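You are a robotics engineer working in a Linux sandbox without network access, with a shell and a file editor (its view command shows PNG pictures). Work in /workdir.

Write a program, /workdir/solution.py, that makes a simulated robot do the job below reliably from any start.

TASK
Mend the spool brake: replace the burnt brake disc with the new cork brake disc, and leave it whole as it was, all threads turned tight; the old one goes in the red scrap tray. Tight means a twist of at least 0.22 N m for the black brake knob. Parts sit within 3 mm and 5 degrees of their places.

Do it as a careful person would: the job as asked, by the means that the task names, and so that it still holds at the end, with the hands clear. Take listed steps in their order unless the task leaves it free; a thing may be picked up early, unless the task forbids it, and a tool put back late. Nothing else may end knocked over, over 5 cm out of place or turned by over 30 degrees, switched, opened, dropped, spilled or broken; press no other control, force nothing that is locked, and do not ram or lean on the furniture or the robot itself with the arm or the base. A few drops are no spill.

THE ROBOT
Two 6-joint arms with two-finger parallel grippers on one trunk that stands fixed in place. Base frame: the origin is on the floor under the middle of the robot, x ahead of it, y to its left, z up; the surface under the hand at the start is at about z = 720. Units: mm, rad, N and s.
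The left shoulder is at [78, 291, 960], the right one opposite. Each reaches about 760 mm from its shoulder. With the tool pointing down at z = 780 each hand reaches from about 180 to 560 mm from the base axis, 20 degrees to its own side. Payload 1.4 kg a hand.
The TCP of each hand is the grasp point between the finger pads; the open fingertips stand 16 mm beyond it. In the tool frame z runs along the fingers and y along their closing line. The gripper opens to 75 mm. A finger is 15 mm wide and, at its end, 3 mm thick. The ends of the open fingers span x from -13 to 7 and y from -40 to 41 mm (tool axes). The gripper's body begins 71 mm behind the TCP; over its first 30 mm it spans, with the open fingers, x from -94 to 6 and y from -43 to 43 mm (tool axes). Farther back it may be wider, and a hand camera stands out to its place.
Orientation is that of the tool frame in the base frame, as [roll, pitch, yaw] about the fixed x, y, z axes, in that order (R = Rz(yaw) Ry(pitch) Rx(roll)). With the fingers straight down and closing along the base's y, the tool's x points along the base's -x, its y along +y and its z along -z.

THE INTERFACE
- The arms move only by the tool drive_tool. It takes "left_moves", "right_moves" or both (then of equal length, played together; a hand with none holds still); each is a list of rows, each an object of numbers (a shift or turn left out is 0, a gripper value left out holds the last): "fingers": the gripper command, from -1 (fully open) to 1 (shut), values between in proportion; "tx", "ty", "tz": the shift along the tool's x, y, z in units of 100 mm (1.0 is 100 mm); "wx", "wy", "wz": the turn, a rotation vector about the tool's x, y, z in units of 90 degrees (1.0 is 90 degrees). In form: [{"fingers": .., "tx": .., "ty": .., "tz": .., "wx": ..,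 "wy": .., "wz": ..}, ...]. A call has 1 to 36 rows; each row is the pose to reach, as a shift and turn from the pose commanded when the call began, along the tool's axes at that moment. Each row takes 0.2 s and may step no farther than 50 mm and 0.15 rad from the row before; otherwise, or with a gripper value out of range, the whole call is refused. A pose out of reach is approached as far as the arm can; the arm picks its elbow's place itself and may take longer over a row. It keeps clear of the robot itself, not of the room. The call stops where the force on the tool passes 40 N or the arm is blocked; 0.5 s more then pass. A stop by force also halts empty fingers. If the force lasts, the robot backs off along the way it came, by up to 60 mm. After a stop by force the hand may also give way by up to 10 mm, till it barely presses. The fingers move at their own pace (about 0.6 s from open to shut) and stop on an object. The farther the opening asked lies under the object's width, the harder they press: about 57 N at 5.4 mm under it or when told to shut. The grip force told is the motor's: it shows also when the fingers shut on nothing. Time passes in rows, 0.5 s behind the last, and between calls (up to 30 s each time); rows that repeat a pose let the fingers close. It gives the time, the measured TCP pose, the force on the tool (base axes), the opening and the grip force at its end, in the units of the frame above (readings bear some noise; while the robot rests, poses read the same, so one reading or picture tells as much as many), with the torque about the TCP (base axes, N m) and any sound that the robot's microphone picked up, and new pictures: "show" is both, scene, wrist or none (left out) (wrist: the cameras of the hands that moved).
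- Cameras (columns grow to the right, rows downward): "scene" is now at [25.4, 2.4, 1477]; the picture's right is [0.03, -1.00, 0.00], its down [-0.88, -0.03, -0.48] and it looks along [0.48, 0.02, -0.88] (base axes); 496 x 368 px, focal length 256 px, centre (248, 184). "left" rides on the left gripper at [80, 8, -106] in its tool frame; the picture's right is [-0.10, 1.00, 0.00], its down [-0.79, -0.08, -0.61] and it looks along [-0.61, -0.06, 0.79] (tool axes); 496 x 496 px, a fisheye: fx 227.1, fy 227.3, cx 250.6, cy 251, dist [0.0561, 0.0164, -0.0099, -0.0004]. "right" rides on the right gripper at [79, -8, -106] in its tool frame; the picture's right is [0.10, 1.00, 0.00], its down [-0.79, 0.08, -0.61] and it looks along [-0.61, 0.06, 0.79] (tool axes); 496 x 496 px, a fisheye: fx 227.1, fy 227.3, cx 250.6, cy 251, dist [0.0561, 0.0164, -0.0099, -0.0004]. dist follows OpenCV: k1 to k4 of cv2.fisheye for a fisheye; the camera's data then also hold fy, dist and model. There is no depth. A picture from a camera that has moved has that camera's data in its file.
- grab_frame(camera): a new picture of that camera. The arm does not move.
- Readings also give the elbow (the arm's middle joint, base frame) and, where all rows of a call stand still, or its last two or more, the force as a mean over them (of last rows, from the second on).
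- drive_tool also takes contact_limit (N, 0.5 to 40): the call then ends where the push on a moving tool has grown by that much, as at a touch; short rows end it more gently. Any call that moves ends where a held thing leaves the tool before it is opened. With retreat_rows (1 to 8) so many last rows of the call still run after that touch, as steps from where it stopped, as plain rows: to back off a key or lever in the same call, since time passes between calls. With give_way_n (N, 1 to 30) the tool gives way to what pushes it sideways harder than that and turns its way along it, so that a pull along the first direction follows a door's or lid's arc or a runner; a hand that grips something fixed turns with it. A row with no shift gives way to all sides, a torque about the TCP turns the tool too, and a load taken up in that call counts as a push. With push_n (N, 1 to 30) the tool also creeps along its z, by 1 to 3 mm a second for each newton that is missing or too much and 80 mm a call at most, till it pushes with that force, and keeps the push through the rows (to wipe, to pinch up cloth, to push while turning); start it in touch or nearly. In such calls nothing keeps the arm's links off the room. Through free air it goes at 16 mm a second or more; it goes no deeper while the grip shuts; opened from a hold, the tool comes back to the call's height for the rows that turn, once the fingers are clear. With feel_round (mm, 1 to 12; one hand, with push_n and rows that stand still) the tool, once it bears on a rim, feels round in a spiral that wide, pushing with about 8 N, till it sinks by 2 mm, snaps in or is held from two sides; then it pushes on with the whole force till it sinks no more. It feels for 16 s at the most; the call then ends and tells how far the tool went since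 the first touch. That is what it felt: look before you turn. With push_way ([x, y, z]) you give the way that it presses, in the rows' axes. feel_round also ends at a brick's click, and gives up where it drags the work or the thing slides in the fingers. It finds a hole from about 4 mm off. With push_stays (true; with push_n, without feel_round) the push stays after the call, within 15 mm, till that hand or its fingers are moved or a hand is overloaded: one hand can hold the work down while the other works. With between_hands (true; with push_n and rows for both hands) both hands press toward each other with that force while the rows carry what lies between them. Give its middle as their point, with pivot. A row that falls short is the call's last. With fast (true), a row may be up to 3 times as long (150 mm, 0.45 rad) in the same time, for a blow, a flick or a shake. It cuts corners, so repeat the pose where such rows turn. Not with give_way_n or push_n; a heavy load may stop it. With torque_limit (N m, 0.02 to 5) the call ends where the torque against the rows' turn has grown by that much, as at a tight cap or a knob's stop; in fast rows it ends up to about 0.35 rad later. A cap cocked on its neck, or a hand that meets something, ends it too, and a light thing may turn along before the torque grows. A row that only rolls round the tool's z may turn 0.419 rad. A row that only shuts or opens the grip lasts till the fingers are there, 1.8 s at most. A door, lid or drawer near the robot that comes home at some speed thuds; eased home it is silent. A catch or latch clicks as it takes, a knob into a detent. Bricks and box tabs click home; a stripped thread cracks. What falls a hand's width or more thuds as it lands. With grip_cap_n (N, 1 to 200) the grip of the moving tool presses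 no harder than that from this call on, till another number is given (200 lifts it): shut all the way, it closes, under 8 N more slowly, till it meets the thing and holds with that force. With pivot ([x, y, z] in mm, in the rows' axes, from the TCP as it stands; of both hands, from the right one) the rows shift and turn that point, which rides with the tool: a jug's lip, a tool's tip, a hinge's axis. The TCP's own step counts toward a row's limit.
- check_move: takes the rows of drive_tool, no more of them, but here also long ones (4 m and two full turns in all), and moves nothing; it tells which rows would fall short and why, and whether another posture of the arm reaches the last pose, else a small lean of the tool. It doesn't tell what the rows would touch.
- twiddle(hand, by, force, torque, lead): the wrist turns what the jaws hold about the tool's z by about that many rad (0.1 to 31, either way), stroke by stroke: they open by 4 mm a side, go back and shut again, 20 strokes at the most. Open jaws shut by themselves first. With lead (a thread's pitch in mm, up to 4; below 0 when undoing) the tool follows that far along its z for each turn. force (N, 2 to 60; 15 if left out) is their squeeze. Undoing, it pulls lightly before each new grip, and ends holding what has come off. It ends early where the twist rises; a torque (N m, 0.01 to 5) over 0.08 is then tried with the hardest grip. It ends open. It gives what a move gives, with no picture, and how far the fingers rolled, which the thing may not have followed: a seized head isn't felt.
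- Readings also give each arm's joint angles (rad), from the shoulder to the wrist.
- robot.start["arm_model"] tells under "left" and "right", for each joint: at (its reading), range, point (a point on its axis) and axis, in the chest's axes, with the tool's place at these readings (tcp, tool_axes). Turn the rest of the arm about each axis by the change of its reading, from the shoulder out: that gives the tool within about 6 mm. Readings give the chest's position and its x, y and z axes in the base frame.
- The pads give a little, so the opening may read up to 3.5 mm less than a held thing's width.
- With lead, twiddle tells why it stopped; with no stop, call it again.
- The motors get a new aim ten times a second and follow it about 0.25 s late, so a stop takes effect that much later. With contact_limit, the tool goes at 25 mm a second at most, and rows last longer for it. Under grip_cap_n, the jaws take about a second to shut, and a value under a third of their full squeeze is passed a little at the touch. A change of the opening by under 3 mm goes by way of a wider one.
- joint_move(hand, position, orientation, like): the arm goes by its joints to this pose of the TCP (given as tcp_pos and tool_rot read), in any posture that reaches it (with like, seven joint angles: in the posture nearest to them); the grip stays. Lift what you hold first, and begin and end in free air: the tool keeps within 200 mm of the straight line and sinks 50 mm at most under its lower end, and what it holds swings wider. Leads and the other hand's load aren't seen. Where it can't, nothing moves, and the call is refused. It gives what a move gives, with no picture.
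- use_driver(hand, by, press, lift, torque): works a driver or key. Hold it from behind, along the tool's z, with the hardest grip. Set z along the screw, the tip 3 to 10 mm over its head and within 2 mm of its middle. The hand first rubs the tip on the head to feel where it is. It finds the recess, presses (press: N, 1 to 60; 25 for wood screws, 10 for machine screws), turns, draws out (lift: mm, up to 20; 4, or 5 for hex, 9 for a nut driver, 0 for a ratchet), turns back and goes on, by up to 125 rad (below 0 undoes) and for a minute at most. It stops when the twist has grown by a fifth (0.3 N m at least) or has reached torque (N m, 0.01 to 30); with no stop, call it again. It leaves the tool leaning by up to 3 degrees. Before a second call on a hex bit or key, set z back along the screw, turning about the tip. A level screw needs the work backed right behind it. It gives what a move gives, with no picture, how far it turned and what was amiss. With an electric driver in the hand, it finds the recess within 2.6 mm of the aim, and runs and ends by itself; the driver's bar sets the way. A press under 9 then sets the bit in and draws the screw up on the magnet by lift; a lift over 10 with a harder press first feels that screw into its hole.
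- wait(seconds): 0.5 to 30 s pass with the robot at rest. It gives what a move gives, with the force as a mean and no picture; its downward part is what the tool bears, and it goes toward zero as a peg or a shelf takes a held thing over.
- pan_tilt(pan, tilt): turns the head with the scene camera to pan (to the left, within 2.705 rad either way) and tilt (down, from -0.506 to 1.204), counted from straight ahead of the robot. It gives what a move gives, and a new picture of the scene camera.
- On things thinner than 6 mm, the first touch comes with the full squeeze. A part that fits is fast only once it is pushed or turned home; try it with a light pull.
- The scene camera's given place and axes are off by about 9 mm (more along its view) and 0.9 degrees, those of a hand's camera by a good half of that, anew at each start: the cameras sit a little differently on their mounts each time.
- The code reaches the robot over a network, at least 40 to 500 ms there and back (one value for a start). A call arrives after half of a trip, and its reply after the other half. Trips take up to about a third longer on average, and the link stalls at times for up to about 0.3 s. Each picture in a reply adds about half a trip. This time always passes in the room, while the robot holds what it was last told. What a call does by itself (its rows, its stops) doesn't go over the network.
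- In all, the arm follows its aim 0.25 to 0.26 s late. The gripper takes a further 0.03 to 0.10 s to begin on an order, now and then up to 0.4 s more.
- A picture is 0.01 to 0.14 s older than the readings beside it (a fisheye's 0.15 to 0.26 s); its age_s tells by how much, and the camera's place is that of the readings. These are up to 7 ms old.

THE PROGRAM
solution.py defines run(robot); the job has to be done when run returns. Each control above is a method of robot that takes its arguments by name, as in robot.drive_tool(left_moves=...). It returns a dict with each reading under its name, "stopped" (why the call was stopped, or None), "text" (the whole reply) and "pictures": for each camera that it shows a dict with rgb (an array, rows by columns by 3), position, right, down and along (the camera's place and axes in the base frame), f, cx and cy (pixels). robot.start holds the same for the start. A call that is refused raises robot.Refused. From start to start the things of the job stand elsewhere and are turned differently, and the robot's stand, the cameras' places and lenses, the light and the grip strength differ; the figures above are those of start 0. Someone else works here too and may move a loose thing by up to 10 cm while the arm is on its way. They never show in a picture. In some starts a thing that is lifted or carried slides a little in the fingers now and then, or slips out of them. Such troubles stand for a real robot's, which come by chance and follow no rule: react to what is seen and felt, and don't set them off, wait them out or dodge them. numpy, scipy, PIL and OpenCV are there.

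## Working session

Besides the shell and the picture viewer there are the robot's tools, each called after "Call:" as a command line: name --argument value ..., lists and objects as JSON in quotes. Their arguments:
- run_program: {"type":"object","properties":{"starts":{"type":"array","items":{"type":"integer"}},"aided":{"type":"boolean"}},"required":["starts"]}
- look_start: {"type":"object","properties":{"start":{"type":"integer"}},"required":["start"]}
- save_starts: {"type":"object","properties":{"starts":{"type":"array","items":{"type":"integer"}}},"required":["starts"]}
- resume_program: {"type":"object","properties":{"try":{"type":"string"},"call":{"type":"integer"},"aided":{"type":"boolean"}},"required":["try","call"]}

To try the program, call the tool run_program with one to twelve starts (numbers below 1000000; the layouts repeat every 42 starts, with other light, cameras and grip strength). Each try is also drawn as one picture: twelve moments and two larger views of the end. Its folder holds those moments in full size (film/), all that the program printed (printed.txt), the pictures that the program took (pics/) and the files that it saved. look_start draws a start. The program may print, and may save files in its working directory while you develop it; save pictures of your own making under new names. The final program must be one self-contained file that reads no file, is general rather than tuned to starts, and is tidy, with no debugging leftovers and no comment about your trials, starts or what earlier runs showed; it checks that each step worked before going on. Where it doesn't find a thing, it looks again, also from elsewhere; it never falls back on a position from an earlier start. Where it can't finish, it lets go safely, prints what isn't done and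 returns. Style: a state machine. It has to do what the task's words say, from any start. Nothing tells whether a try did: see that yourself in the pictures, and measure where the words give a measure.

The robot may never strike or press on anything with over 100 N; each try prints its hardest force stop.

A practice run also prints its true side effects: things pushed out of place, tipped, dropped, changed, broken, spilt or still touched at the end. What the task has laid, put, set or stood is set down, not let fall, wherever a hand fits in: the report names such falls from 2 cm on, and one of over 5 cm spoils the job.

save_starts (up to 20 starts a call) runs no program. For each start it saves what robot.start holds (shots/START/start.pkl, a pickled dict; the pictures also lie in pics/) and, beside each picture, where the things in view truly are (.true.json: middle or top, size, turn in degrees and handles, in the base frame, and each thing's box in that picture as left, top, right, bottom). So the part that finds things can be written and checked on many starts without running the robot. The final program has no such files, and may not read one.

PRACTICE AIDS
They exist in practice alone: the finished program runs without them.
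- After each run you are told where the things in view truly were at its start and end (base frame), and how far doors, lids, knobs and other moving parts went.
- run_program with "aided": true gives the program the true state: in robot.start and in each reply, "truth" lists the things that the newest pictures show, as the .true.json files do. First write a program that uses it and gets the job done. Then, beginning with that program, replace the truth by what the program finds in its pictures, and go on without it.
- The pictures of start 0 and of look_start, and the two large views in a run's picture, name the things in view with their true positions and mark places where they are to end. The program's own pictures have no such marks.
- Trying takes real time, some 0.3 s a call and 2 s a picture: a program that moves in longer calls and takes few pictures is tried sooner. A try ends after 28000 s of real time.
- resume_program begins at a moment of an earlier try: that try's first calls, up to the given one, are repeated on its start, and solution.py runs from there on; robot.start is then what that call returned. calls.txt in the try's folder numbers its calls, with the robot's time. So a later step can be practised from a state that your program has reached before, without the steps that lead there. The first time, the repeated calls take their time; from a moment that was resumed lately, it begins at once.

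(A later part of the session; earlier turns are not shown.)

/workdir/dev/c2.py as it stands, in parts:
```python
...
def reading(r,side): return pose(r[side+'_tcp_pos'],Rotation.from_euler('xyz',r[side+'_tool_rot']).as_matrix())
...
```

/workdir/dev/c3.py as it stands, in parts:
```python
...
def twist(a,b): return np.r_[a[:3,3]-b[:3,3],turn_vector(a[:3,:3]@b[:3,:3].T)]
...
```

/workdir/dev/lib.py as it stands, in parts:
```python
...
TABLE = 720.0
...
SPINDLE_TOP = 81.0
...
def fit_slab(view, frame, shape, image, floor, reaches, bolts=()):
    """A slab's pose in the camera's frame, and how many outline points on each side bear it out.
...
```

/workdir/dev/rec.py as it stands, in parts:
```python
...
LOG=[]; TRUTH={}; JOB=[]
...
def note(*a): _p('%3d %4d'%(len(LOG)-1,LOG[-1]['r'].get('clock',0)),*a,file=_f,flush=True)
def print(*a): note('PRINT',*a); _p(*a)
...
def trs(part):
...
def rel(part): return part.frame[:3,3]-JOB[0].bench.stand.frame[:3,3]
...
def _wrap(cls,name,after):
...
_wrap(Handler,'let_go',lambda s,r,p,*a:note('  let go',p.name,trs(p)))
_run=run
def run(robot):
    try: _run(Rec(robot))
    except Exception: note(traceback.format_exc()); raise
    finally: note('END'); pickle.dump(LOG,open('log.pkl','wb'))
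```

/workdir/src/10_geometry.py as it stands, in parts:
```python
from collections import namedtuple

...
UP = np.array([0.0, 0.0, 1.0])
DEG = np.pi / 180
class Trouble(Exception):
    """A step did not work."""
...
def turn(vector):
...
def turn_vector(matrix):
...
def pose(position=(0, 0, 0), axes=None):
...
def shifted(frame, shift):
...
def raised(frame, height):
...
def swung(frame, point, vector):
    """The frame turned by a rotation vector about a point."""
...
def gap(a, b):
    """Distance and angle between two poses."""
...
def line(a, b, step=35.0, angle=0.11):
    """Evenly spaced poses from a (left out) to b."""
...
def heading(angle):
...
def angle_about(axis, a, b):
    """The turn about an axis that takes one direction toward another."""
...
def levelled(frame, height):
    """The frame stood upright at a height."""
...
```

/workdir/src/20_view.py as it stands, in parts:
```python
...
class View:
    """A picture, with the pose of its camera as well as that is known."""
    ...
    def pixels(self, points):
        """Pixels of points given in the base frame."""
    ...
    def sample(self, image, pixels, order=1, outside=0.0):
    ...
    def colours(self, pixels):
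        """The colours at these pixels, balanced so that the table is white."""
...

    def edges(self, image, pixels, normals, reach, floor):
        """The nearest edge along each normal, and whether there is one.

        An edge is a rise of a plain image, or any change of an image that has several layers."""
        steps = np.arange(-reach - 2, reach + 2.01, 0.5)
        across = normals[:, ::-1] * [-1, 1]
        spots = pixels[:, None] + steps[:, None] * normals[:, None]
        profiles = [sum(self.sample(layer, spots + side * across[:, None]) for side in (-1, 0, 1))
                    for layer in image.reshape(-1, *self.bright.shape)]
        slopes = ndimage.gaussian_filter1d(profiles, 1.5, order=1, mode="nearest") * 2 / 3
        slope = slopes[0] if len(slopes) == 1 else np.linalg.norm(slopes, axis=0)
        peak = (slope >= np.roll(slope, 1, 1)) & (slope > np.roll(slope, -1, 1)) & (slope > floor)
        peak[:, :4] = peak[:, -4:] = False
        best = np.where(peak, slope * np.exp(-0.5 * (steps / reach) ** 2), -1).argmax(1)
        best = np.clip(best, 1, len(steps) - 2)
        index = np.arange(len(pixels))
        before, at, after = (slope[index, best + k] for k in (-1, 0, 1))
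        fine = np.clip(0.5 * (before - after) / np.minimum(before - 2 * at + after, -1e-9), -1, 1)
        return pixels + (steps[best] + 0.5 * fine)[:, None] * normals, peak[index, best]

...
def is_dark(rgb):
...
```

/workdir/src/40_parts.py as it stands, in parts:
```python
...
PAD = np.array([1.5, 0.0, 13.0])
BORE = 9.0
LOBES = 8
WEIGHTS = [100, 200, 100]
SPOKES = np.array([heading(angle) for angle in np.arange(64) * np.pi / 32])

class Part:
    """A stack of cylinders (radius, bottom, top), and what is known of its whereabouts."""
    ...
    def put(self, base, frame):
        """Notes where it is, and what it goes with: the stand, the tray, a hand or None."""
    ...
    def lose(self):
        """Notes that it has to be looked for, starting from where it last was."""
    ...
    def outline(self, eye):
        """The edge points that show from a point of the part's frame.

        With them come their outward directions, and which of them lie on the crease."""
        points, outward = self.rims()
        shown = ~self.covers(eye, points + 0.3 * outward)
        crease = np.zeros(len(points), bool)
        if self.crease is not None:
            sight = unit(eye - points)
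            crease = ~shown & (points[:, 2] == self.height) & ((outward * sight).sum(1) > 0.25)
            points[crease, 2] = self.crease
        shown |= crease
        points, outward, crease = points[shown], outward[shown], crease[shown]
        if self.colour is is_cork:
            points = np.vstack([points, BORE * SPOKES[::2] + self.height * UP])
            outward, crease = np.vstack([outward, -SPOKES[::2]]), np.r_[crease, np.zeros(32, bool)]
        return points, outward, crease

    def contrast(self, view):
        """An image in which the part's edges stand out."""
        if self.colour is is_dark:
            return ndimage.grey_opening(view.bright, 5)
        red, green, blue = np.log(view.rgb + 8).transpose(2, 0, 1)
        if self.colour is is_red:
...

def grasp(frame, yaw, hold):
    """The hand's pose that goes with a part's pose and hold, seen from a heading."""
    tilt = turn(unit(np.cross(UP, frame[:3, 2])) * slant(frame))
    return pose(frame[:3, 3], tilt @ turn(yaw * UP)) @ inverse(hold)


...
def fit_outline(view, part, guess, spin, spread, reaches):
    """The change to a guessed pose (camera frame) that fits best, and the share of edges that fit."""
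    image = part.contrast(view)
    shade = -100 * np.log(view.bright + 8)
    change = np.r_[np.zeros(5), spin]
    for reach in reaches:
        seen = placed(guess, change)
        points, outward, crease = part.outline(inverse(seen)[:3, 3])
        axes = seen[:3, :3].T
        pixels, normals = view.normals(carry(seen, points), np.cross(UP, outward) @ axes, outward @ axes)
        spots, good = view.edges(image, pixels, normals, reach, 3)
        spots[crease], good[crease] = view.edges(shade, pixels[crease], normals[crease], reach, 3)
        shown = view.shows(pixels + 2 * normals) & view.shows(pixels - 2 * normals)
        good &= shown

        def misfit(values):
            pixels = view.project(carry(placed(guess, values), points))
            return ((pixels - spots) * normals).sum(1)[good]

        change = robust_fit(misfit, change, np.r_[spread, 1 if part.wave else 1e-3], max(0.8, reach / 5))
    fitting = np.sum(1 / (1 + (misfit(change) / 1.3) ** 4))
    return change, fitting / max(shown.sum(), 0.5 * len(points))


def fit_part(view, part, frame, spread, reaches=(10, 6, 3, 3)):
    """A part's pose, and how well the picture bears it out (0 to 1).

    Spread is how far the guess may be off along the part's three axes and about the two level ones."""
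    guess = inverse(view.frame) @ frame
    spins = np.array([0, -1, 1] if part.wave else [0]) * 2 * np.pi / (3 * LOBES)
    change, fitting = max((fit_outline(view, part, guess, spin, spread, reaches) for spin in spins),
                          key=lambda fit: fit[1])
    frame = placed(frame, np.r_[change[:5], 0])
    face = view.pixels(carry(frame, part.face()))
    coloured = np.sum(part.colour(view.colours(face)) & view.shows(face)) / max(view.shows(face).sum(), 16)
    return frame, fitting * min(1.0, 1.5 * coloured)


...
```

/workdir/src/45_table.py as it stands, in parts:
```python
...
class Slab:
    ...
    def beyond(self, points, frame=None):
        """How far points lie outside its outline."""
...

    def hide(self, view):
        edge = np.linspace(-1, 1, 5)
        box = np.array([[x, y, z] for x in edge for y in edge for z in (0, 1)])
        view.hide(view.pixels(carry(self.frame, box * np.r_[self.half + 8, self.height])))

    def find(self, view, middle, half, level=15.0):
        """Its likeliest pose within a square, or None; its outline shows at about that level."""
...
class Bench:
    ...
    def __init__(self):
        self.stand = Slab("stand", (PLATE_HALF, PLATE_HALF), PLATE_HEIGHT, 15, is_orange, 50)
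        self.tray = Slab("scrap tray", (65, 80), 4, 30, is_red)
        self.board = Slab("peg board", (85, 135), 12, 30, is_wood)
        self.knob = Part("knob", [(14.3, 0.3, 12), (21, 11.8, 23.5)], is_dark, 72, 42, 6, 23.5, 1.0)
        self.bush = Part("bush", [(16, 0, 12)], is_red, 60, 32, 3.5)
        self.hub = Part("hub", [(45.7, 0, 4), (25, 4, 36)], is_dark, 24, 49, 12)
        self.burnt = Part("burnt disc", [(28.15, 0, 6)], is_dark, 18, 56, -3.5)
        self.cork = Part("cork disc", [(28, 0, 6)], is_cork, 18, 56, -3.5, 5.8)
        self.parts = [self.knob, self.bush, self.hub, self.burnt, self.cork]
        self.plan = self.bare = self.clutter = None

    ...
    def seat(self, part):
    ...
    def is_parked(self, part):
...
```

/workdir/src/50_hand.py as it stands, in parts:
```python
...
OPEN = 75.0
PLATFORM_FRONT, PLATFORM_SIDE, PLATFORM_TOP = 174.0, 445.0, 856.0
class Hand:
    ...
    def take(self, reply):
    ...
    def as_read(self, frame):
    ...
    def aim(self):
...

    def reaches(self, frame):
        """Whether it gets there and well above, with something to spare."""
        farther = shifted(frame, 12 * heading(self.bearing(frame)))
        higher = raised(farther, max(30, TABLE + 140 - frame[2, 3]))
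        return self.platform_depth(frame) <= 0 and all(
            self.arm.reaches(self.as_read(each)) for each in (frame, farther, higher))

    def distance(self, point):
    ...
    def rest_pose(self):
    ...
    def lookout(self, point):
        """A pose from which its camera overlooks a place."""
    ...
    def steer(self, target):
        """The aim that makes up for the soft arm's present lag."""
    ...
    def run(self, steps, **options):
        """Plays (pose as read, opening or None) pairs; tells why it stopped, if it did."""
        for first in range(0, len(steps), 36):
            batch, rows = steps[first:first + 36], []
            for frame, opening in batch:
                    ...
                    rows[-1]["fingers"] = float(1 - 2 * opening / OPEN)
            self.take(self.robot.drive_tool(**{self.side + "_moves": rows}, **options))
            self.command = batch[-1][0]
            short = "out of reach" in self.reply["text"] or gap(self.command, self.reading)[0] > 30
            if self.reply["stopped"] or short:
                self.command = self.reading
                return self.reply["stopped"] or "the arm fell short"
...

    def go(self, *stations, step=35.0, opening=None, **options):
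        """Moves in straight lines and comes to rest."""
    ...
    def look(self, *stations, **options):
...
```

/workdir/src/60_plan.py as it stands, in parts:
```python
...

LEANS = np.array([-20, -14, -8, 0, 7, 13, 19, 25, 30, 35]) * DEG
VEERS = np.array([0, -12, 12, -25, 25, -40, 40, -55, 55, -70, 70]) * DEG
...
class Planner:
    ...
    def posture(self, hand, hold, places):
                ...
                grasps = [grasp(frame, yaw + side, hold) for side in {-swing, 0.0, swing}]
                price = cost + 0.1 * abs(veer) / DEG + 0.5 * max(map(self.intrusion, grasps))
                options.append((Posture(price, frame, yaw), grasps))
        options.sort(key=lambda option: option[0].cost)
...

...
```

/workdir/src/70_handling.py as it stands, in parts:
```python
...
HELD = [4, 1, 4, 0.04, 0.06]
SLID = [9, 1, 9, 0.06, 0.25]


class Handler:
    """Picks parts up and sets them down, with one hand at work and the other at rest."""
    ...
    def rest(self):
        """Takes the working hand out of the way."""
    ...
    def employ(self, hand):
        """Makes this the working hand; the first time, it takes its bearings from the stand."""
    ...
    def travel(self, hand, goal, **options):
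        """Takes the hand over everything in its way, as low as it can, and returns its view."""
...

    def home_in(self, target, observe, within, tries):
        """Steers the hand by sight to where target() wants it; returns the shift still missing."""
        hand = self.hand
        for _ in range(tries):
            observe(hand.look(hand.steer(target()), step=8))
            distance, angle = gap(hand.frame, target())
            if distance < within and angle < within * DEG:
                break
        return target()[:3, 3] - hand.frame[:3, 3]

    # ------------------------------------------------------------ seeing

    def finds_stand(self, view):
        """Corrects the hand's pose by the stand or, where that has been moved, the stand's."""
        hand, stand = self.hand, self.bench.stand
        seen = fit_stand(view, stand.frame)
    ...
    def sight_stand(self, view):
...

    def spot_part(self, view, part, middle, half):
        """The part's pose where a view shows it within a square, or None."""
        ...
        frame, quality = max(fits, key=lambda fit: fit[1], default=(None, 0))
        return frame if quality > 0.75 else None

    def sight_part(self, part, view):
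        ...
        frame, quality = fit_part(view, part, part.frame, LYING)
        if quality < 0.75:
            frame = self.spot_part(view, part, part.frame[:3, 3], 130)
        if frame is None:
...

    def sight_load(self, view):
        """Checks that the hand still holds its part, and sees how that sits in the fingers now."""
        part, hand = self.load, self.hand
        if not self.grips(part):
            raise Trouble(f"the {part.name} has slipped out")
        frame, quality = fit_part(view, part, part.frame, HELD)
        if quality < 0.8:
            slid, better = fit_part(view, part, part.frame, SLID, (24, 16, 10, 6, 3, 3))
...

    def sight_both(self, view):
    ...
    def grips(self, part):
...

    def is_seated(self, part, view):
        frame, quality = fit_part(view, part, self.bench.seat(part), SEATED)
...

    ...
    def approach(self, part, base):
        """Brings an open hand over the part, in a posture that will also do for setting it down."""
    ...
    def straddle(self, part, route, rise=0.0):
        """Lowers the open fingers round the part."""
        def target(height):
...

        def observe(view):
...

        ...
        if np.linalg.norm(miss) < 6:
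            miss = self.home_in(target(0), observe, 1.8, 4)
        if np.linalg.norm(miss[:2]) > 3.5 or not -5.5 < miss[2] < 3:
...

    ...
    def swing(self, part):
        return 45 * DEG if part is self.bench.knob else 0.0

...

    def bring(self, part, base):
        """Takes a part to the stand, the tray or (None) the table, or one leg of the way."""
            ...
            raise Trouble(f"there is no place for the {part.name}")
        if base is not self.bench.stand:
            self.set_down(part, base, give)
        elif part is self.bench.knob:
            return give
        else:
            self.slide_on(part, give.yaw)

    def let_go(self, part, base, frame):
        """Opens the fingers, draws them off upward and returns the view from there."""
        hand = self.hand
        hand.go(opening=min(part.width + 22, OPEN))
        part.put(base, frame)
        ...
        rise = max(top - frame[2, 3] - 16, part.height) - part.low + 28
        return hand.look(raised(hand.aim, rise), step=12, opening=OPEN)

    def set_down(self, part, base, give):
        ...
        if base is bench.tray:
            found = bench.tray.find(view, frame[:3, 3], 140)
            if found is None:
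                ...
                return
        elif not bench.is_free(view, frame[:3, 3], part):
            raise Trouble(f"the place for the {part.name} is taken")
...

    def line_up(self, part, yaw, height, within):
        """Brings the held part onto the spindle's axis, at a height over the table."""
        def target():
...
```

```bash
cd /workdir && cp -r src dev/src_014 && python - <<'EOF'
def sub(p,old,new,cnt=1):
    s=open(p).read(); assert s.count(old)>=1,(p,old[:60]); open(p,'w').write(s.replace(old,new) if cnt==0 else s.replace(old,new,cnt))
def between(p,a,b,new):
    s=open(p).read(); i=s.index(a); j=s.index(b,i) if b else len(s); open(p,'w').write(s[:i]+new+s[j:])

# ---- parts
p='src/40_parts.py'
sub(p,"BORE = 9.0\nLOBES = 8\nWEIGHTS = [100, 200, 100]\n","LOBES = 8\n")
between(p,"        shown |= crease\n","    def hide(self, view):",'''        shown |= crease
        return points[shown], outward[shown], crease[shown]

    def contrast(self, view):
        """An image in which the part's edges stand out."""
        return view.redless() if self.colour is is_red else ndimage.grey_opening(view.bright, 5)

    def shows(self, view, pixels):
        """Whether nothing stands in front of the part at these pixels."""
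        return view.shows(pixels)

''')
sub(p,'''def grasp(frame, yaw, hold):''','''class CorkDisc(Part):
    """It has nearly the colour of the peg board, so its hole and every kind of edge are used."""

    def outline(self, eye):
        points, outward, crease = super().outline(eye)
        spokes = SPOKES[::2]
        return (np.vstack([points, 9 * spokes + self.height * UP]), np.vstack([outward, -spokes]),
                np.r_[crease, np.zeros(len(spokes), bool)])

    def contrast(self, view):
        red, green, blue = 100 * np.log(view.rgb + 8).transpose(2, 0, 1)
        return np.array([red, 2 * (green - red), blue - red])

    def shows(self, view, pixels):
        grey = np.uint8(is_dark(view.rgb / view.white) & (view.rgb[..., 2] > 0.7 * view.bright))
        solid = cv2.dilate(cv2.erode(grey, np.ones((21, 21))), np.ones((25, 25)))
        return view.shows(pixels) & (view.sample(solid, pixels, order=0) == 0)


def grasp(frame, yaw, hold):''')
sub(p,'''        shown = view.shows(pixels + 2 * normals) & view.shows(pixels - 2 * normals)
        good &= shown
''','''        shown = part.shows(view, np.array([pixels + 2 * normals, pixels - 2 * normals])).all(0)
        good &= shown
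''')
sub(p,'''    coloured = np.sum(part.colour(view.colours(face)) & view.shows(face)) / max(view.shows(face).sum(), 16)
''','''    shown = part.shows(view, face)
    coloured = np.sum(part.colour(view.colours(face)) & shown) / max(shown.sum(), 16)
''')
sub('src/20_view.py','''    def edges(self''','''    def redless(self):
        """An image that is dark where the picture is red."""
        return 120 * (self.rgb[..., 1] + 8) / (self.rgb[..., 0] + 8)

    def edges(self''')
sub('src/45_table.py','self.cork = Part("cork disc"','self.cork = CorkDisc("cork disc"')

# ---- hand
p='src/50_hand.py'
sub(p,'''    def reaches(self, frame):''','''    def is_blind(self, frame, point):
        """Whether the platform would hide a point from its camera."""
        camera, point = (self.as_read(frame) @ self.mount)[:3, 3], point - self.offset
        share = max(camera[2] - PLATFORM_TOP, 0) / max(camera[2] - point[2], 1)
        return camera[0] + share * (point[0] - camera[0]) < PLATFORM_FRONT

    def reaches(self, frame):''')
sub(p,'''            self.take(self.robot.drive_tool(**{self.side + "_moves": rows}, **options))
''','''            try:
                self.take(self.robot.drive_tool(**{self.side + "_moves": rows}, **options))
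            except self.robot.Refused as refusal:
                raise Trouble(f"a move was refused: {refusal}") from refusal
''')

# ---- planner
p='src/60_plan.py'
sub(p,"np.array([-20, -14,","np.array([-32, -26, -20, -14,")
sub(p,'''                price = cost + 0.1 * abs(veer) / DEG + 0.5 * max(map(self.intrusion, grasps))
''','''                rim = frame[:3, 3] - [self.part.radius, 0, 0]
                price = (cost + 0.1 * abs(veer) / DEG + 0.5 * max(map(self.intrusion, grasps))
                         + 15 * hand.is_blind(grasp(frame, yaw, hold), rim))
''')

# ---- handling
p='src/70_handling.py'
between(p,"    def home_in(self","    # ------------------------------------------------------------ seeing",'''    def home_in(self, target, observe, within, tries):
        """Steers the hand by sight to where target() wants it; returns the shift still missing.

        It always arrives from above, as the joints' friction then holds it back by the same."""
        hand = self.hand
        for _ in range(tries):
            goal = hand.steer(target())
            above = [raised(goal, 12)] if hand.aim[2, 3] < goal[2, 3] + 7 else []
            observe(hand.look(*above, goal, step=8))
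            miss = target()[:3, 3] - hand.frame[:3, 3]
            if np.linalg.norm(miss * [1, 1, 0.7]) < within and gap(hand.frame, target())[1] < within * DEG:
                break
        return miss

''')
sub(p,'''    def spot_part(self''','''    def finds_tray(self, view):
        """Brings up to date where the tray stands, if the view shows it."""
        tray = self.bench.tray
        rough = tray.find(view, tray.frame[:3, 3], 160, tray.height - 4)
        if rough is None:
            return False
        fits = [fit_slab(view, pose(rough[:3, 3], guess[:3, :3]), (tray.half, tray.height, 2.0),
                         view.redless(), 5, (24, 12, 6, 3, 3)) for guess in (rough, tray.frame)]
        seen, support = max(fits, key=lambda fit: fit[1].sum())
        tray.frame = levelled(view.frame @ seen, TABLE) if support.sum() >= 20 else rough
        return True

    def spot_part(self''')
sub(p,"        return frame if quality > 0.75 else None","        return frame if quality > 0.7 else None")
sub(p,"        if quality < 0.75:\n            frame = self.spot_part","        if quality < 0.7:\n            frame = self.spot_part")
sub(p,'''        if not self.grips(part):
            raise Trouble(f"the {part.name} has slipped out")
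        frame, quality = fit_part(view, part, part.frame, HELD)
''','''        self.check_grip(part)
        frame, quality = fit_part(view, part, part.frame, HELD)
''')
sub(p,'''        if not self.grips(part):
            raise Trouble(f"the {part.name} has slipped out")
        view = self.let_go''','''        self.check_grip(part)
        view = self.let_go''')
sub(p,'''        if not self.grips(part):
            raise Trouble(f"the fingers have missed the {part.name}")
''','''        self.check_grip(part)
''')
sub(p,'''    def is_seated(self''','''    def check_grip(self, part):
        if not self.grips(part):
            raise Trouble(f"the {part.name} is not between the fingers")

    def is_seated(self''')
sub(p,"observe, 1.8, 4)","observe, 2.0, 4)")
sub(p,"    def bring(self, part, base):","    def bring(self, part, base, fit=None):")
sub(p,'''        if base is not self.bench.stand:
            self.set_down(part, base, give)
        elif part is self.bench.knob:
            return give
        else:
            self.slide_on(part, give.yaw)
''','''        if base is self.bench.stand:
            over = grasp(raised(base.frame, SPINDLE_TOP + 20), give.yaw, part.local)
            self.sight_both(self.travel(self.hand, over))
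            if gap(over, grasp(raised(base.frame, SPINDLE_TOP + 20), give.yaw, part.local))[0] < 30:
                (fit or self.slide_on)(part, give.yaw)
        else:
            self.set_down(part, base, give)
''')
sub(p,"min(part.width + 22, OPEN)","min(part.width + 18, OPEN)")
sub(p,"        return hand.look(raised(hand.aim, rise), step=12, opening=OPEN)","        return hand.look(raised(hand.aim, rise), step=12)")
between(p,"            found = bench.tray.find(view","        elif not bench.is_free",'''            before = base.frame[:3, 3]
            if not self.finds_tray(view):
                self.finds_tray(self.travel(hand, hand.lookout(before)))
                raise Trouble("the scrap tray is not where it was")
            frame = shifted(frame, base.frame[:3, 3] - before)
            if gap(frame, give.frame)[0] > 20 or base.beyond(frame[:3, 3]) > -44:
                return
''')
between(p,"    def line_up(self",None,'''    def on_spindle(self, part, yaw, height):
        """The hand's pose that has the held part on the spindle's axis, at a height over the table."""
        return grasp(raised(self.bench.stand.frame, height), yaw, part.local)

    def line_up(self, part, yaw, height, within):
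        miss = self.home_in(lambda: self.on_spindle(part, yaw, height), self.sight_both, within, 4)
        if np.linalg.norm(miss[:2]) > 3:
            raise Trouble(f"the {part.name} does not line up with the spindle")

    def lower(self, part, yaw, height, pushes):
        """Slides the held part down the spindle, and pushes on gently where it sticks."""
        hand = self.hand
        for _ in range(pushes):
            view = hand.look(hand.steer(self.on_spindle(part, yaw, height)), step=8)
            self.check_grip(part)
            part.hide(view)
            self.sight_stand(view)
            if part.frame[2, 3] < TABLE + height + 2.5:
                return
        if part.frame[2, 3] > TABLE + height + 6:
            raise Trouble(f"the {part.name} does not slide down the spindle")

    def slide_on(self, part, yaw):
        """Lowers the held part along the spindle and leaves it on its seat."""
        bench = self.bench
        self.line_up(part, yaw, SPINDLE_TOP + 8, 2.0)
        self.lower(part, yaw, SPINDLE_TOP - 11, 1)
        if part.seat < SPINDLE_TOP - 40:
            self.lower(part, yaw, part.seat + 14, 4)
        self.lower(part, yaw, part.seat, 3)
        view = self.let_go(part, bench.stand, bench.seat(part))
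        self.sight_stand(view)
        if not self.is_seated(part, view):
            part.lose()
            raise Trouble(f"the {part.name} is not on its seat")
''')
sub(p,'''            over = grasp(raised(base.frame, SPINDLE_TOP + 20), give.yaw, part.local)
            self.sight_both(self.travel(self.hand, over))
            if gap(over, grasp(raised(base.frame, SPINDLE_TOP + 20), give.yaw, part.local))[0] < 30:
''','''            over = self.on_spindle(part, give.yaw, SPINDLE_TOP + 20)
            self.sight_both(self.travel(self.hand, over))
            if gap(over, self.on_spindle(part, give.yaw, SPINDLE_TOP + 20))[0] < 30:
''')
EOF
cat > src/80_thread.py <<'EOF'


# ---------------------------------------------------------------- turning the knob

STROKE_OPENING = 60.0
GRIP_HEIGHT = 77.0          # the knob's underside over the table, halfway up its thread
STOP_TWIST, FULL_TWIST = 0.3, 0.4


class Strokes:
    """Commands that turn a hand about the spindle's true axis, learnt at three headings."""

    def __init__(self, handler, yaw, hold, height, observe, way):
        self.hand, self.stand, self.knob = handler.hand, handler.bench.stand, handler.bench.knob
        self.yaw, self.hold = yaw, hold
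        self.start, self.end = -way * SWING, way * SWING
        angles, biases = [self.start, 0.0, self.end], []
        for angle in angles:
            hand = self.hand
            goal = hand.steer(self.true(angle, height))
            observe(hand.look(*line(hand.aim, goal, angle=0.25)))
            biases.append(np.r_[hand.command[:3, 3] - hand.frame[:3, 3],
                                turn_vector(hand.command[:3, :3] @ hand.frame[:3, :3].T)])
        self.bias = np.polyfit(angles, biases, 2)

    @property
    def angle(self):
        """How far the hand stands from the middle of its stroke."""
        return angle_about(UP, self.command(0.0, 0.0)[:3, 1], self.hand.command[:3, 1])

    def true(self, angle, height):
        return grasp(raised(self.stand.frame, height), self.yaw + angle, self.hold)

    def command(self, angle, height):
        true, bias = self.true(angle, height), angle ** np.array([2, 1, 0]) @ self.bias
        return pose(true[:3, 3] + bias[:3], turn(bias[3:]) @ true[:3, :3])

    def sweep(self, start, end, height, pace=0.135):
        count = int(abs(end - start) / pace) + 1
        return [(self.command(angle, height), None) for angle in np.linspace(start, end, count + 1)[1:]]

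    def stroke(self, height, pace=0.135):
        return self.sweep(self.start, self.end, height, pace)

    def run(self, steps, **options):
        stopped = self.hand.run(steps, **options)
        if stopped:
            raise Trouble(stopped)

    def regrip(self, height):
        """Opens, goes back to the stroke's start and shuts again."""
        here, there = self.command(self.angle, height), self.command(self.start, height)
        self.run([(here, None), (here, STROKE_OPENING)] + self.sweep(self.angle, self.start, height)
                 + [(there, None), (there, self.knob.squeeze)])

    def lifts(self, steps, height):
        """Plays the steps, then pulls lightly; tells whether the knob follows upward."""
        before = self.hand.reading[2, 3]
        self.run(steps + [(self.command(self.end, height + 12), None)] * 2)
        if self.hand.reading[2, 3] - before < 3:
            return False
        self.run([(self.command(self.end, height + 22), None)] * 2)
        return self.hand.reading[2, 3] - before > 9


class Threader(Handler):
    """Turns the knob off and on, in strokes of a quarter turn."""

    def take_knob(self, base, way):
        """Sets the open fingers round the knob on its thread, ready to turn it one way."""
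        knob = self.bench.knob
        route = self.approach(knob, base)
        self.straddle(knob, route, GRIP_HEIGHT - knob.seat)
        return Strokes(self, route.take.yaw, route.hold, GRIP_HEIGHT, self.sight_stand, way)

    def unscrew(self):
        """Turns till the knob comes off, and keeps it in the hand."""
        strokes, knob = self.take_knob(None, 1), self.bench.knob
        hand = self.hand
        for _ in range(40):
            strokes.regrip(GRIP_HEIGHT)
            self.check_grip(knob)
            level = hand.frame[2, 3]
            if strokes.lifts(strokes.stroke(GRIP_HEIGHT), GRIP_HEIGHT):
                under = TABLE + SPINDLE_TOP + hand.frame[2, 3] - level
                frame = hand.frame @ strokes.hold
                knob.put(hand, raised(frame, under - frame[2, 3]))
                self.sight_load(hand.look())
                return
        raise Trouble("the knob does not come off")

    def find_hole(self):
        """Presses the held knob on the spindle's tip."""
        hand = self.hand
        hand.go(raised(hand.aim, -14), step=4)

    def start_thread(self, knob, yaw):
        """Turns the held knob onto the thread by half a turn, and lets it go there."""
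        hand, bench = self.hand, self.bench
        strokes = Strokes(self, yaw, knob.local, SPINDLE_TOP + 14, self.sight_both, -1)
        for attempt in range(4):
            strokes.run(strokes.sweep(strokes.end, strokes.start, SPINDLE_TOP + 16))
            self.line_up(knob, yaw + strokes.start, SPINDLE_TOP + 4, 1.3)
            self.find_hole()
            strokes.hold = knob.local
            steps = strokes.stroke(SPINDLE_TOP - 9, 0.135 if attempt == 0 else 0.07)
            sway = min(attempt, 2) * 1.2 * DEG
            tip = hand.as_read(raised(bench.stand.frame, SPINDLE_TOP))[:3, 3]
            strokes.run([(swung(frame, tip, sway * heading(0.7 * index)), None)
                         for index, (frame, _) in enumerate(steps[:-1])] + steps[-1:])
            self.check_grip(knob)
            if not strokes.lifts([], SPINDLE_TOP):
                break
        else:
            raise Trouble("the thread does not take")
        strokes.regrip(SPINDLE_TOP - 1)
        self.check_grip(knob)
        if strokes.lifts(strokes.stroke(SPINDLE_TOP - 4), SPINDLE_TOP):
            raise Trouble("the thread does not hold")
        strokes.run([(strokes.command(strokes.end, SPINDLE_TOP - 1), None)] * 2)
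        self.sight_stand(self.let_go(knob, bench.stand, bench.seat(knob)))

    def wrenches(self):
        """Turns on in small steps; tells whether the knob then resists with the full twist."""
        hand = self.hand
        for _ in range(6):
            hand.go(swung(hand.aim, self.bench.stand.frame[:3, 3], -0.04 * UP))
            if (hand.tilt @ hand.moment)[2] >= FULL_TWIST:
                return True
        return False

    def tighten(self):
        """Turns the knob home, lets go and looks whether it sits down on the bush."""
        bench, knob = self.bench, self.bench.knob
        strokes = self.take_knob(bench.stand, -1)
        for _ in range(40):
            strokes.regrip(GRIP_HEIGHT)
            self.check_grip(knob)
            if self.hand.run(strokes.stroke(GRIP_HEIGHT), torque_limit=STOP_TWIST) and self.wrenches():
                break
        else:
            raise Trouble("the knob does not come tight")
        view = self.let_go(knob, bench.stand, bench.seat(knob))
        self.sight_stand(view)
        return self.is_seated(knob, view)
EOF
python - <<'EOF'
def sub(p,old,new):
    s=open(p).read(); assert old in s,(p,old[:60]); open(p,'w').write(s.replace(old,new))
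p='/workdir/src/70_handling.py'
sub(p,"return 45 * DEG if part","return SWING if part")
sub(p,"SLID = [9, 1, 9, 0.06, 0.25]\n","SLID = [9, 1, 9, 0.06, 0.25]\n\nSWING = 45 * DEG            # the hand turns the knob from this far on one side to the other\n")
EOF
cat > src/90_job.py <<'EOF'


# ---------------------------------------------------------------- the job, as a state machine

HEAD_POSES = [(0.0, 1.08), (0.0, 0.95), (0.2, 1.15), (-0.2, 1.15)]
MOST_VISITS = 10


class Job(Threader):
    """Each state is a method; what is known of the parts decides which comes next."""

    def __init__(self, robot):
        super().__init__(robot)
        self.surveyed = self.tight = False
        self.trouble = None
        self.visits = Counter()

    def next_state(self):
        bench = self.bench
        if self.trouble is not None:
            return self.recover
        if not self.surveyed:
            return self.survey
        if self.load is None and any(part.missing for part in bench.parts):
            return self.search
        if bench.burnt.base is not bench.tray:
            if bench.knob.base is bench.stand:
                return self.unscrew_knob
            if not bench.is_parked(bench.knob):
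                return self.park_knob
            if not bench.is_parked(bench.bush):
                return self.park_bush
            if not bench.is_parked(bench.hub):
                return self.park_hub
            return self.scrap_burnt_disc
        if bench.cork.base is not bench.stand:
            return self.fit_cork_disc
        if bench.hub.base is not bench.stand:
            return self.fit_hub
        if bench.bush.base is not bench.stand:
            return self.fit_bush
        if bench.knob.base is not bench.stand:
            return self.fit_knob
        if not self.tight:
            return self.tighten_knob
        return None if self.hand is None else self.rest

    def work(self):
        """Goes from state to state till the job is done or one of them has failed too often."""
        last = None
        while (state := self.next_state()) is not None:
            self.visits[state.__name__] += 1
            if self.visits[state.__name__] > MOST_VISITS * (4 if state == self.recover else 1):
                self.give_up(last)
                return
            try:
                state()
            except Trouble as trouble:
                self.trouble = last = trouble

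    # ------------------------------------------------------------ finding things

    def survey(self):
        bench = self.bench
        for hand in self.hands:
            hand.go(hand.rest_pose(), step=45)
        pan, tilt = HEAD_POSES[(self.visits["survey"] - 1) % len(HEAD_POSES)]
        view = View(self.robot.pan_tilt(pan=pan, tilt=tilt)["pictures"]["scene"])
        view.hide(view.pixels(np.array([[x, y, PLATFORM_TOP] for x in (0, PLATFORM_FRONT)
                                        for y in (-PLATFORM_SIDE, PLATFORM_SIDE)])))
        bench.survey(view)
        for part in (bench.burnt, bench.hub, bench.bush, bench.knob):
            part.put(bench.stand, bench.seat(part))
        bench.cork.put(None, bench.board.frame)
        bench.cork.lose()
        self.surveyed = True

    def locate(self, part, view, middle):
        """Whether a view shows the missing part, on the spindle or near a point."""
        bench = self.bench
        squares = [(np.r_[middle[:2], TABLE + height], 190) for height in (4, 20)]
        if np.linalg.norm(bench.stand.frame[:2, 3] - middle[:2]) < 120 and self.finds_stand(view):
            if self.is_seated(part, view):
                part.put(bench.stand, bench.seat(part))
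                return True
            squares += [(bench.stand.frame[:3, 3] + height * UP, 30) for height in (40, 60, 80)]
        for square in squares:
            frame = self.spot_part(view, part, *square)
            if frame is not None:
                inside = part is bench.burnt and bench.tray.beyond(frame[:3, 3]) < -20
                part.put(bench.tray if inside else None, frame)
                return True
        return False

    def search(self):
        part = next(part for part in self.bench.parts if part.missing)
        last = part.frame[:3, 3]
        for point in [last] + [last + 160 * heading(angle) for angle in np.arange(6) * 60 * DEG]:
            hand = min(self.hands, key=lambda hand: hand.distance(point) - 120 * (hand is self.hand))
            self.employ(hand)
            if self.locate(part, self.travel(hand, hand.lookout(point), opening=OPEN), point):
                return
        raise Trouble(f"the {part.name} is not to be found")

    # ------------------------------------------------------------ the steps of the repair

    def unscrew_knob(self):
        self.unscrew()

    def park_knob(self):
        self.bring(self.bench.knob, None)

    def park_bush(self):
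        self.bring(self.bench.bush, None)

    def park_hub(self):
        self.bring(self.bench.hub, None)

    def scrap_burnt_disc(self):
        self.bring(self.bench.burnt, self.bench.tray)

    def fit_cork_disc(self):
        self.bring(self.bench.cork, self.bench.stand)

    def fit_hub(self):
        self.bring(self.bench.hub, self.bench.stand)

    def fit_bush(self):
        self.bring(self.bench.bush, self.bench.stand)

    def fit_knob(self):
        self.bring(self.bench.knob, self.bench.stand, self.start_thread)

    def tighten_knob(self):
        self.tight = self.tighten()

    # ------------------------------------------------------------ when a step fails

    def recover(self):
        """Lets go of what is not properly held, and draws the hand back."""
        hand, part = self.hand, self.load
        self.trouble = None
        if hand is None:
            return
        if part is not None and self.grips(part):
            before = hand.frame[2, 3]
            hand.go(raised(hand.frame, 18), step=8)
            if hand.frame[2, 3] - before > 6:
                return
            hand.go(raised(hand.frame, 0), step=8)
        if part is not None:
            part.lose()
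        hand.go(opening=OPEN)
        hand.go(raised(hand.aim, np.clip(TABLE + 140 - hand.aim[2, 3], 0, 100)), step=15)

    def give_up(self, trouble):
        """Sets down what is held, takes the hand away and tells what is left to do."""
        bench = self.bench
        for _ in range(4):
            try:
                self.recover()
                if self.load is not None:
                    self.bring(self.load, None)
                self.rest()
                break
            except Trouble:
                continue
        steps = [("scrapping the burnt disc", bench.burnt.base is bench.tray)]
        steps += [(f"fitting the {part.name}", steps[0][1] and part.base is bench.stand)
                  for part in (bench.cork, bench.hub, bench.bush, bench.knob)]
        steps.append(("tightening the knob", self.tight))
        print(f"Gave up ({trouble}). Not done:", ", ".join(name for name, done in steps if not done))


def run(robot):
    Job(robot).work()
EOF
sed -i 's/^from collections import namedtuple/from collections import Counter, namedtuple/' src/10_geometry.py
python - <<'EOF'
p='/workdir/dev/rec.py'; s=open(p).read()
s=s.replace("_run=run\n",'''_ns=Job.next_state
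def _next(self):
    st=_ns(self)
    if self.trouble is not None: note('TROUBLE',self.trouble)
    elif st is not None:
        note('STATE',st.__name__)
        r=self.robot; self.robot=None; ov=[h.open_views for h in self.hands]; rp=[h.reply for h in self.hands]
        for h in self.hands: h.robot=None; h.open_views=[]; h.reply=None
        b=self.bench; SNAP[len(LOG)-1]=_dump(self)
        self.robot=r
        for h,o,q in zip(self.hands,ov,rp): h.robot=r; h.open_views=o; h.reply=q
    return st
SNAP={}
def _dump(job):
    b=job.bench; name=lambda o:None if o is None else getattr(o,'side',None) or [k for k,v in vars(b).items() if v is o][0]
    return dict(hands=[{k:np.copy(getattr(h,k)) for k in ('command','offset','tilt','corrected','mount','told_mount','calibrated')} for h in job.hands],
        hand=name(job.hand),slabs=[None if s.frame is None else s.frame.copy() for s in (b.stand,b.tray,b.board)],parts=[(name(p.base),None if p.local is None else p.local.copy(),p.missing) for p in b.parts],
        bare=None if b.bare is None else np.packbits(b.bare),clutter=None if b.clutter is None else np.packbits(b.clutter))
Job.next_state=_next
_wrap(Handler,'lower',lambda s,r,p,y,h,n:note('  lower',p.name,h,rel(p),'F',s.hand.force,trs(p)))
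_wrap(Handler,'finds_tray',lambda s,r,v:note('  tray',r,s.bench.tray.frame[:2,3]))
_wrap(Strokes,'lifts',lambda s,r,st,h:note('  lifts',r,'F',s.hand.force) if r or h>80 else None)
_wrap(Threader,'wrenches',lambda s,r:note('  wrench',r,s.hand.moment*100))
_run=run
''').replace("pickle.dump(LOG,open('log.pkl','wb'))","pickle.dump(SNAP,open('snap.pkl','wb')); pickle.dump(LOG,open('log.pkl','wb'))")
open(p,'w').write(s)
EOF
cd dev; ./build.sh; python b5.py | tr '|' '\n' | awk '{printf "%s %s %s %s | ", $1,$2,$4,$7}'; cat a24.py | head -50
```

```text
44 5 q0.91/0.91 bad0.45 | 44 6 q0.85/0.85 bad0.43 | 45 5 q0.92/0.91 bad0.37 | 45 6 q0.90/0.90 bad0.48 | 50 5 q0.92/0.92 bad0.40 | 50 6 q0.90/0.90 bad0.31 | 51 5 q0.95/0.95 bad0.46 | 56 5 q0.96/0.96 bad0.48 | 57 5 q0.98/0.98 bad0.41 | 59 5 q0.91/0.91 bad0.40 | 59 6 q0.85/0.85 bad0.30 | 64 5 q0.88/0.88 bad0.39 | 64 6 q0.93/0.93 bad0.39 | 77 5 q0.93/0.93 bad0.41 | 77 6 q0.82/0.82 bad0.38 | 42 5 q1.00/1.00 bad0.34 | 42 105 q0.87/0.87 bad0.34 | 42 106 q0.91/0.91 bad0.31 | 42 107 q0.92/0.92 bad0.28 | 42 108 q0.92/0.92 bad0.28 | 42 109 q0.91/0.91 bad0.26 | 42 110 q0.90/0.90 bad0.26 | 51 5 q1.00/1.00 bad0.39 | 51 101 q0.88/0.88 bad0.23 | 51 102 q0.87/0.88 bad0.19 | 51 103 q0.90/0.90 bad0.22 | 64 5 q0.99/0.99 bad0.34 | 64 105 q0.94/0.94 bad0.43 | 64 106 q0.93/0.93 bad0.43 | 64 107 q0.64/0.95 bad0.27 | 64 108 q0.00/0.22 bad0.45 | 64 111 q0.99/0.99 bad0.38 | 64 112 q0.95/0.95 bad0.42 | 75 98 q0.98/0.98 bad0.17 | 75 99 q0.41/0.39 bad0.21 | 75 103 q0.99/0.99 bad0.18 | 75 104 q0.38/0.40 bad0.25 | 75 108 q0.98/0.98 bad0.19 | 75 109 q0.41/0.35 bad0.27 | 75 113 q0.98/0.98 bad0.17 | from parts import *
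import time
def d(r):
    if r is None: return 'NONE'
    lean=np.arcsin(inverse(r.hold)[0,2])/DEG
    return '%s L%d c%.0f v%d>(%d,%d)v%d'%(r.hand.side[0],round(lean),r.cost,round((r.take.yaw-r.hand.bearing(r.take.frame))/DEG),*r.give.frame[:2,3],round((r.give.yaw-r.hand.bearing(r.give.frame))/DEG))
for r,s in [(10,12)]+[(12,s) for s in (57, 75, 51, 44, 64, 45, 59, 50, 56, 77)]:
    L=load(r,s); e=[e for e in L if e['call']=='pan_tilt'][0]; v=View(e['r']['pictures']['scene']); T=shot(s%42)[1]
    v.hide(v.pixels(np.array([[x,y,850] for x in (0,174) for y in (-445,445.)])))
    t0=time.time(); B=Bench(); B.survey(v); H=[Hand(Fake(L[0]['r']),x) for x in ('left','right')]
    off=np.r_[B.stand.frame[:2,3]-T['orange spindle stand']['centre'][:2],0]
    for h in H: h.offset=off
    yaw=(turn_vector(B.stand.frame[:3,:3])[2]/DEG-T['orange spindle stand']['yaw']+45)%90-45
    for p in B.parts[:4]: p.put(B.stand,B.seat(p))
    B.bush.put(B.hub,B.bush.frame); B.cork.put(None,pose(np.array(T['new cork brake disc']['centre'])-3*UP+off))
    t1=time.time()
    rh=Planner(B,B.hub).route(H,B.hub.frame,B.spots(B.hub))
    rk=Planner(B,B.knob).route(H,raised(B.knob.frame,5),B.spots(B.knob,rh.give.frame),45*DEG)
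    if rk: B.knob.put(None,rk.give.frame)
    B.hub.put(None,rh.give.frame)
    tr=[(0.1*np.hypot(x,y),B.tray.frame@pose([x,y,4])) for x,y in ((0,0),(0,20),(0,-20))]
    rb=Planner(B,B.burnt).route(H,B.burnt.frame,tr); B.burnt.put(None,tr[0][1])
    P=Planner(B,B.cork); rc=P.route(H,B.cork.frame,[(0,B.seat(B.cork))]); t2=time.time(); rr=P.relay(H,H,B.cork.frame,[(0,B.seat(B.cork))])
    print(s,'yaw %.1f'%yaw,'hub',d(rh),'| knob',d(rk),'| burnt',d(rb),'| cork',d(rc),'| relay',d(rr),'t %.1f %.1f %.1f'%(t1-t0,t2-t1,time.time()-t2))
```

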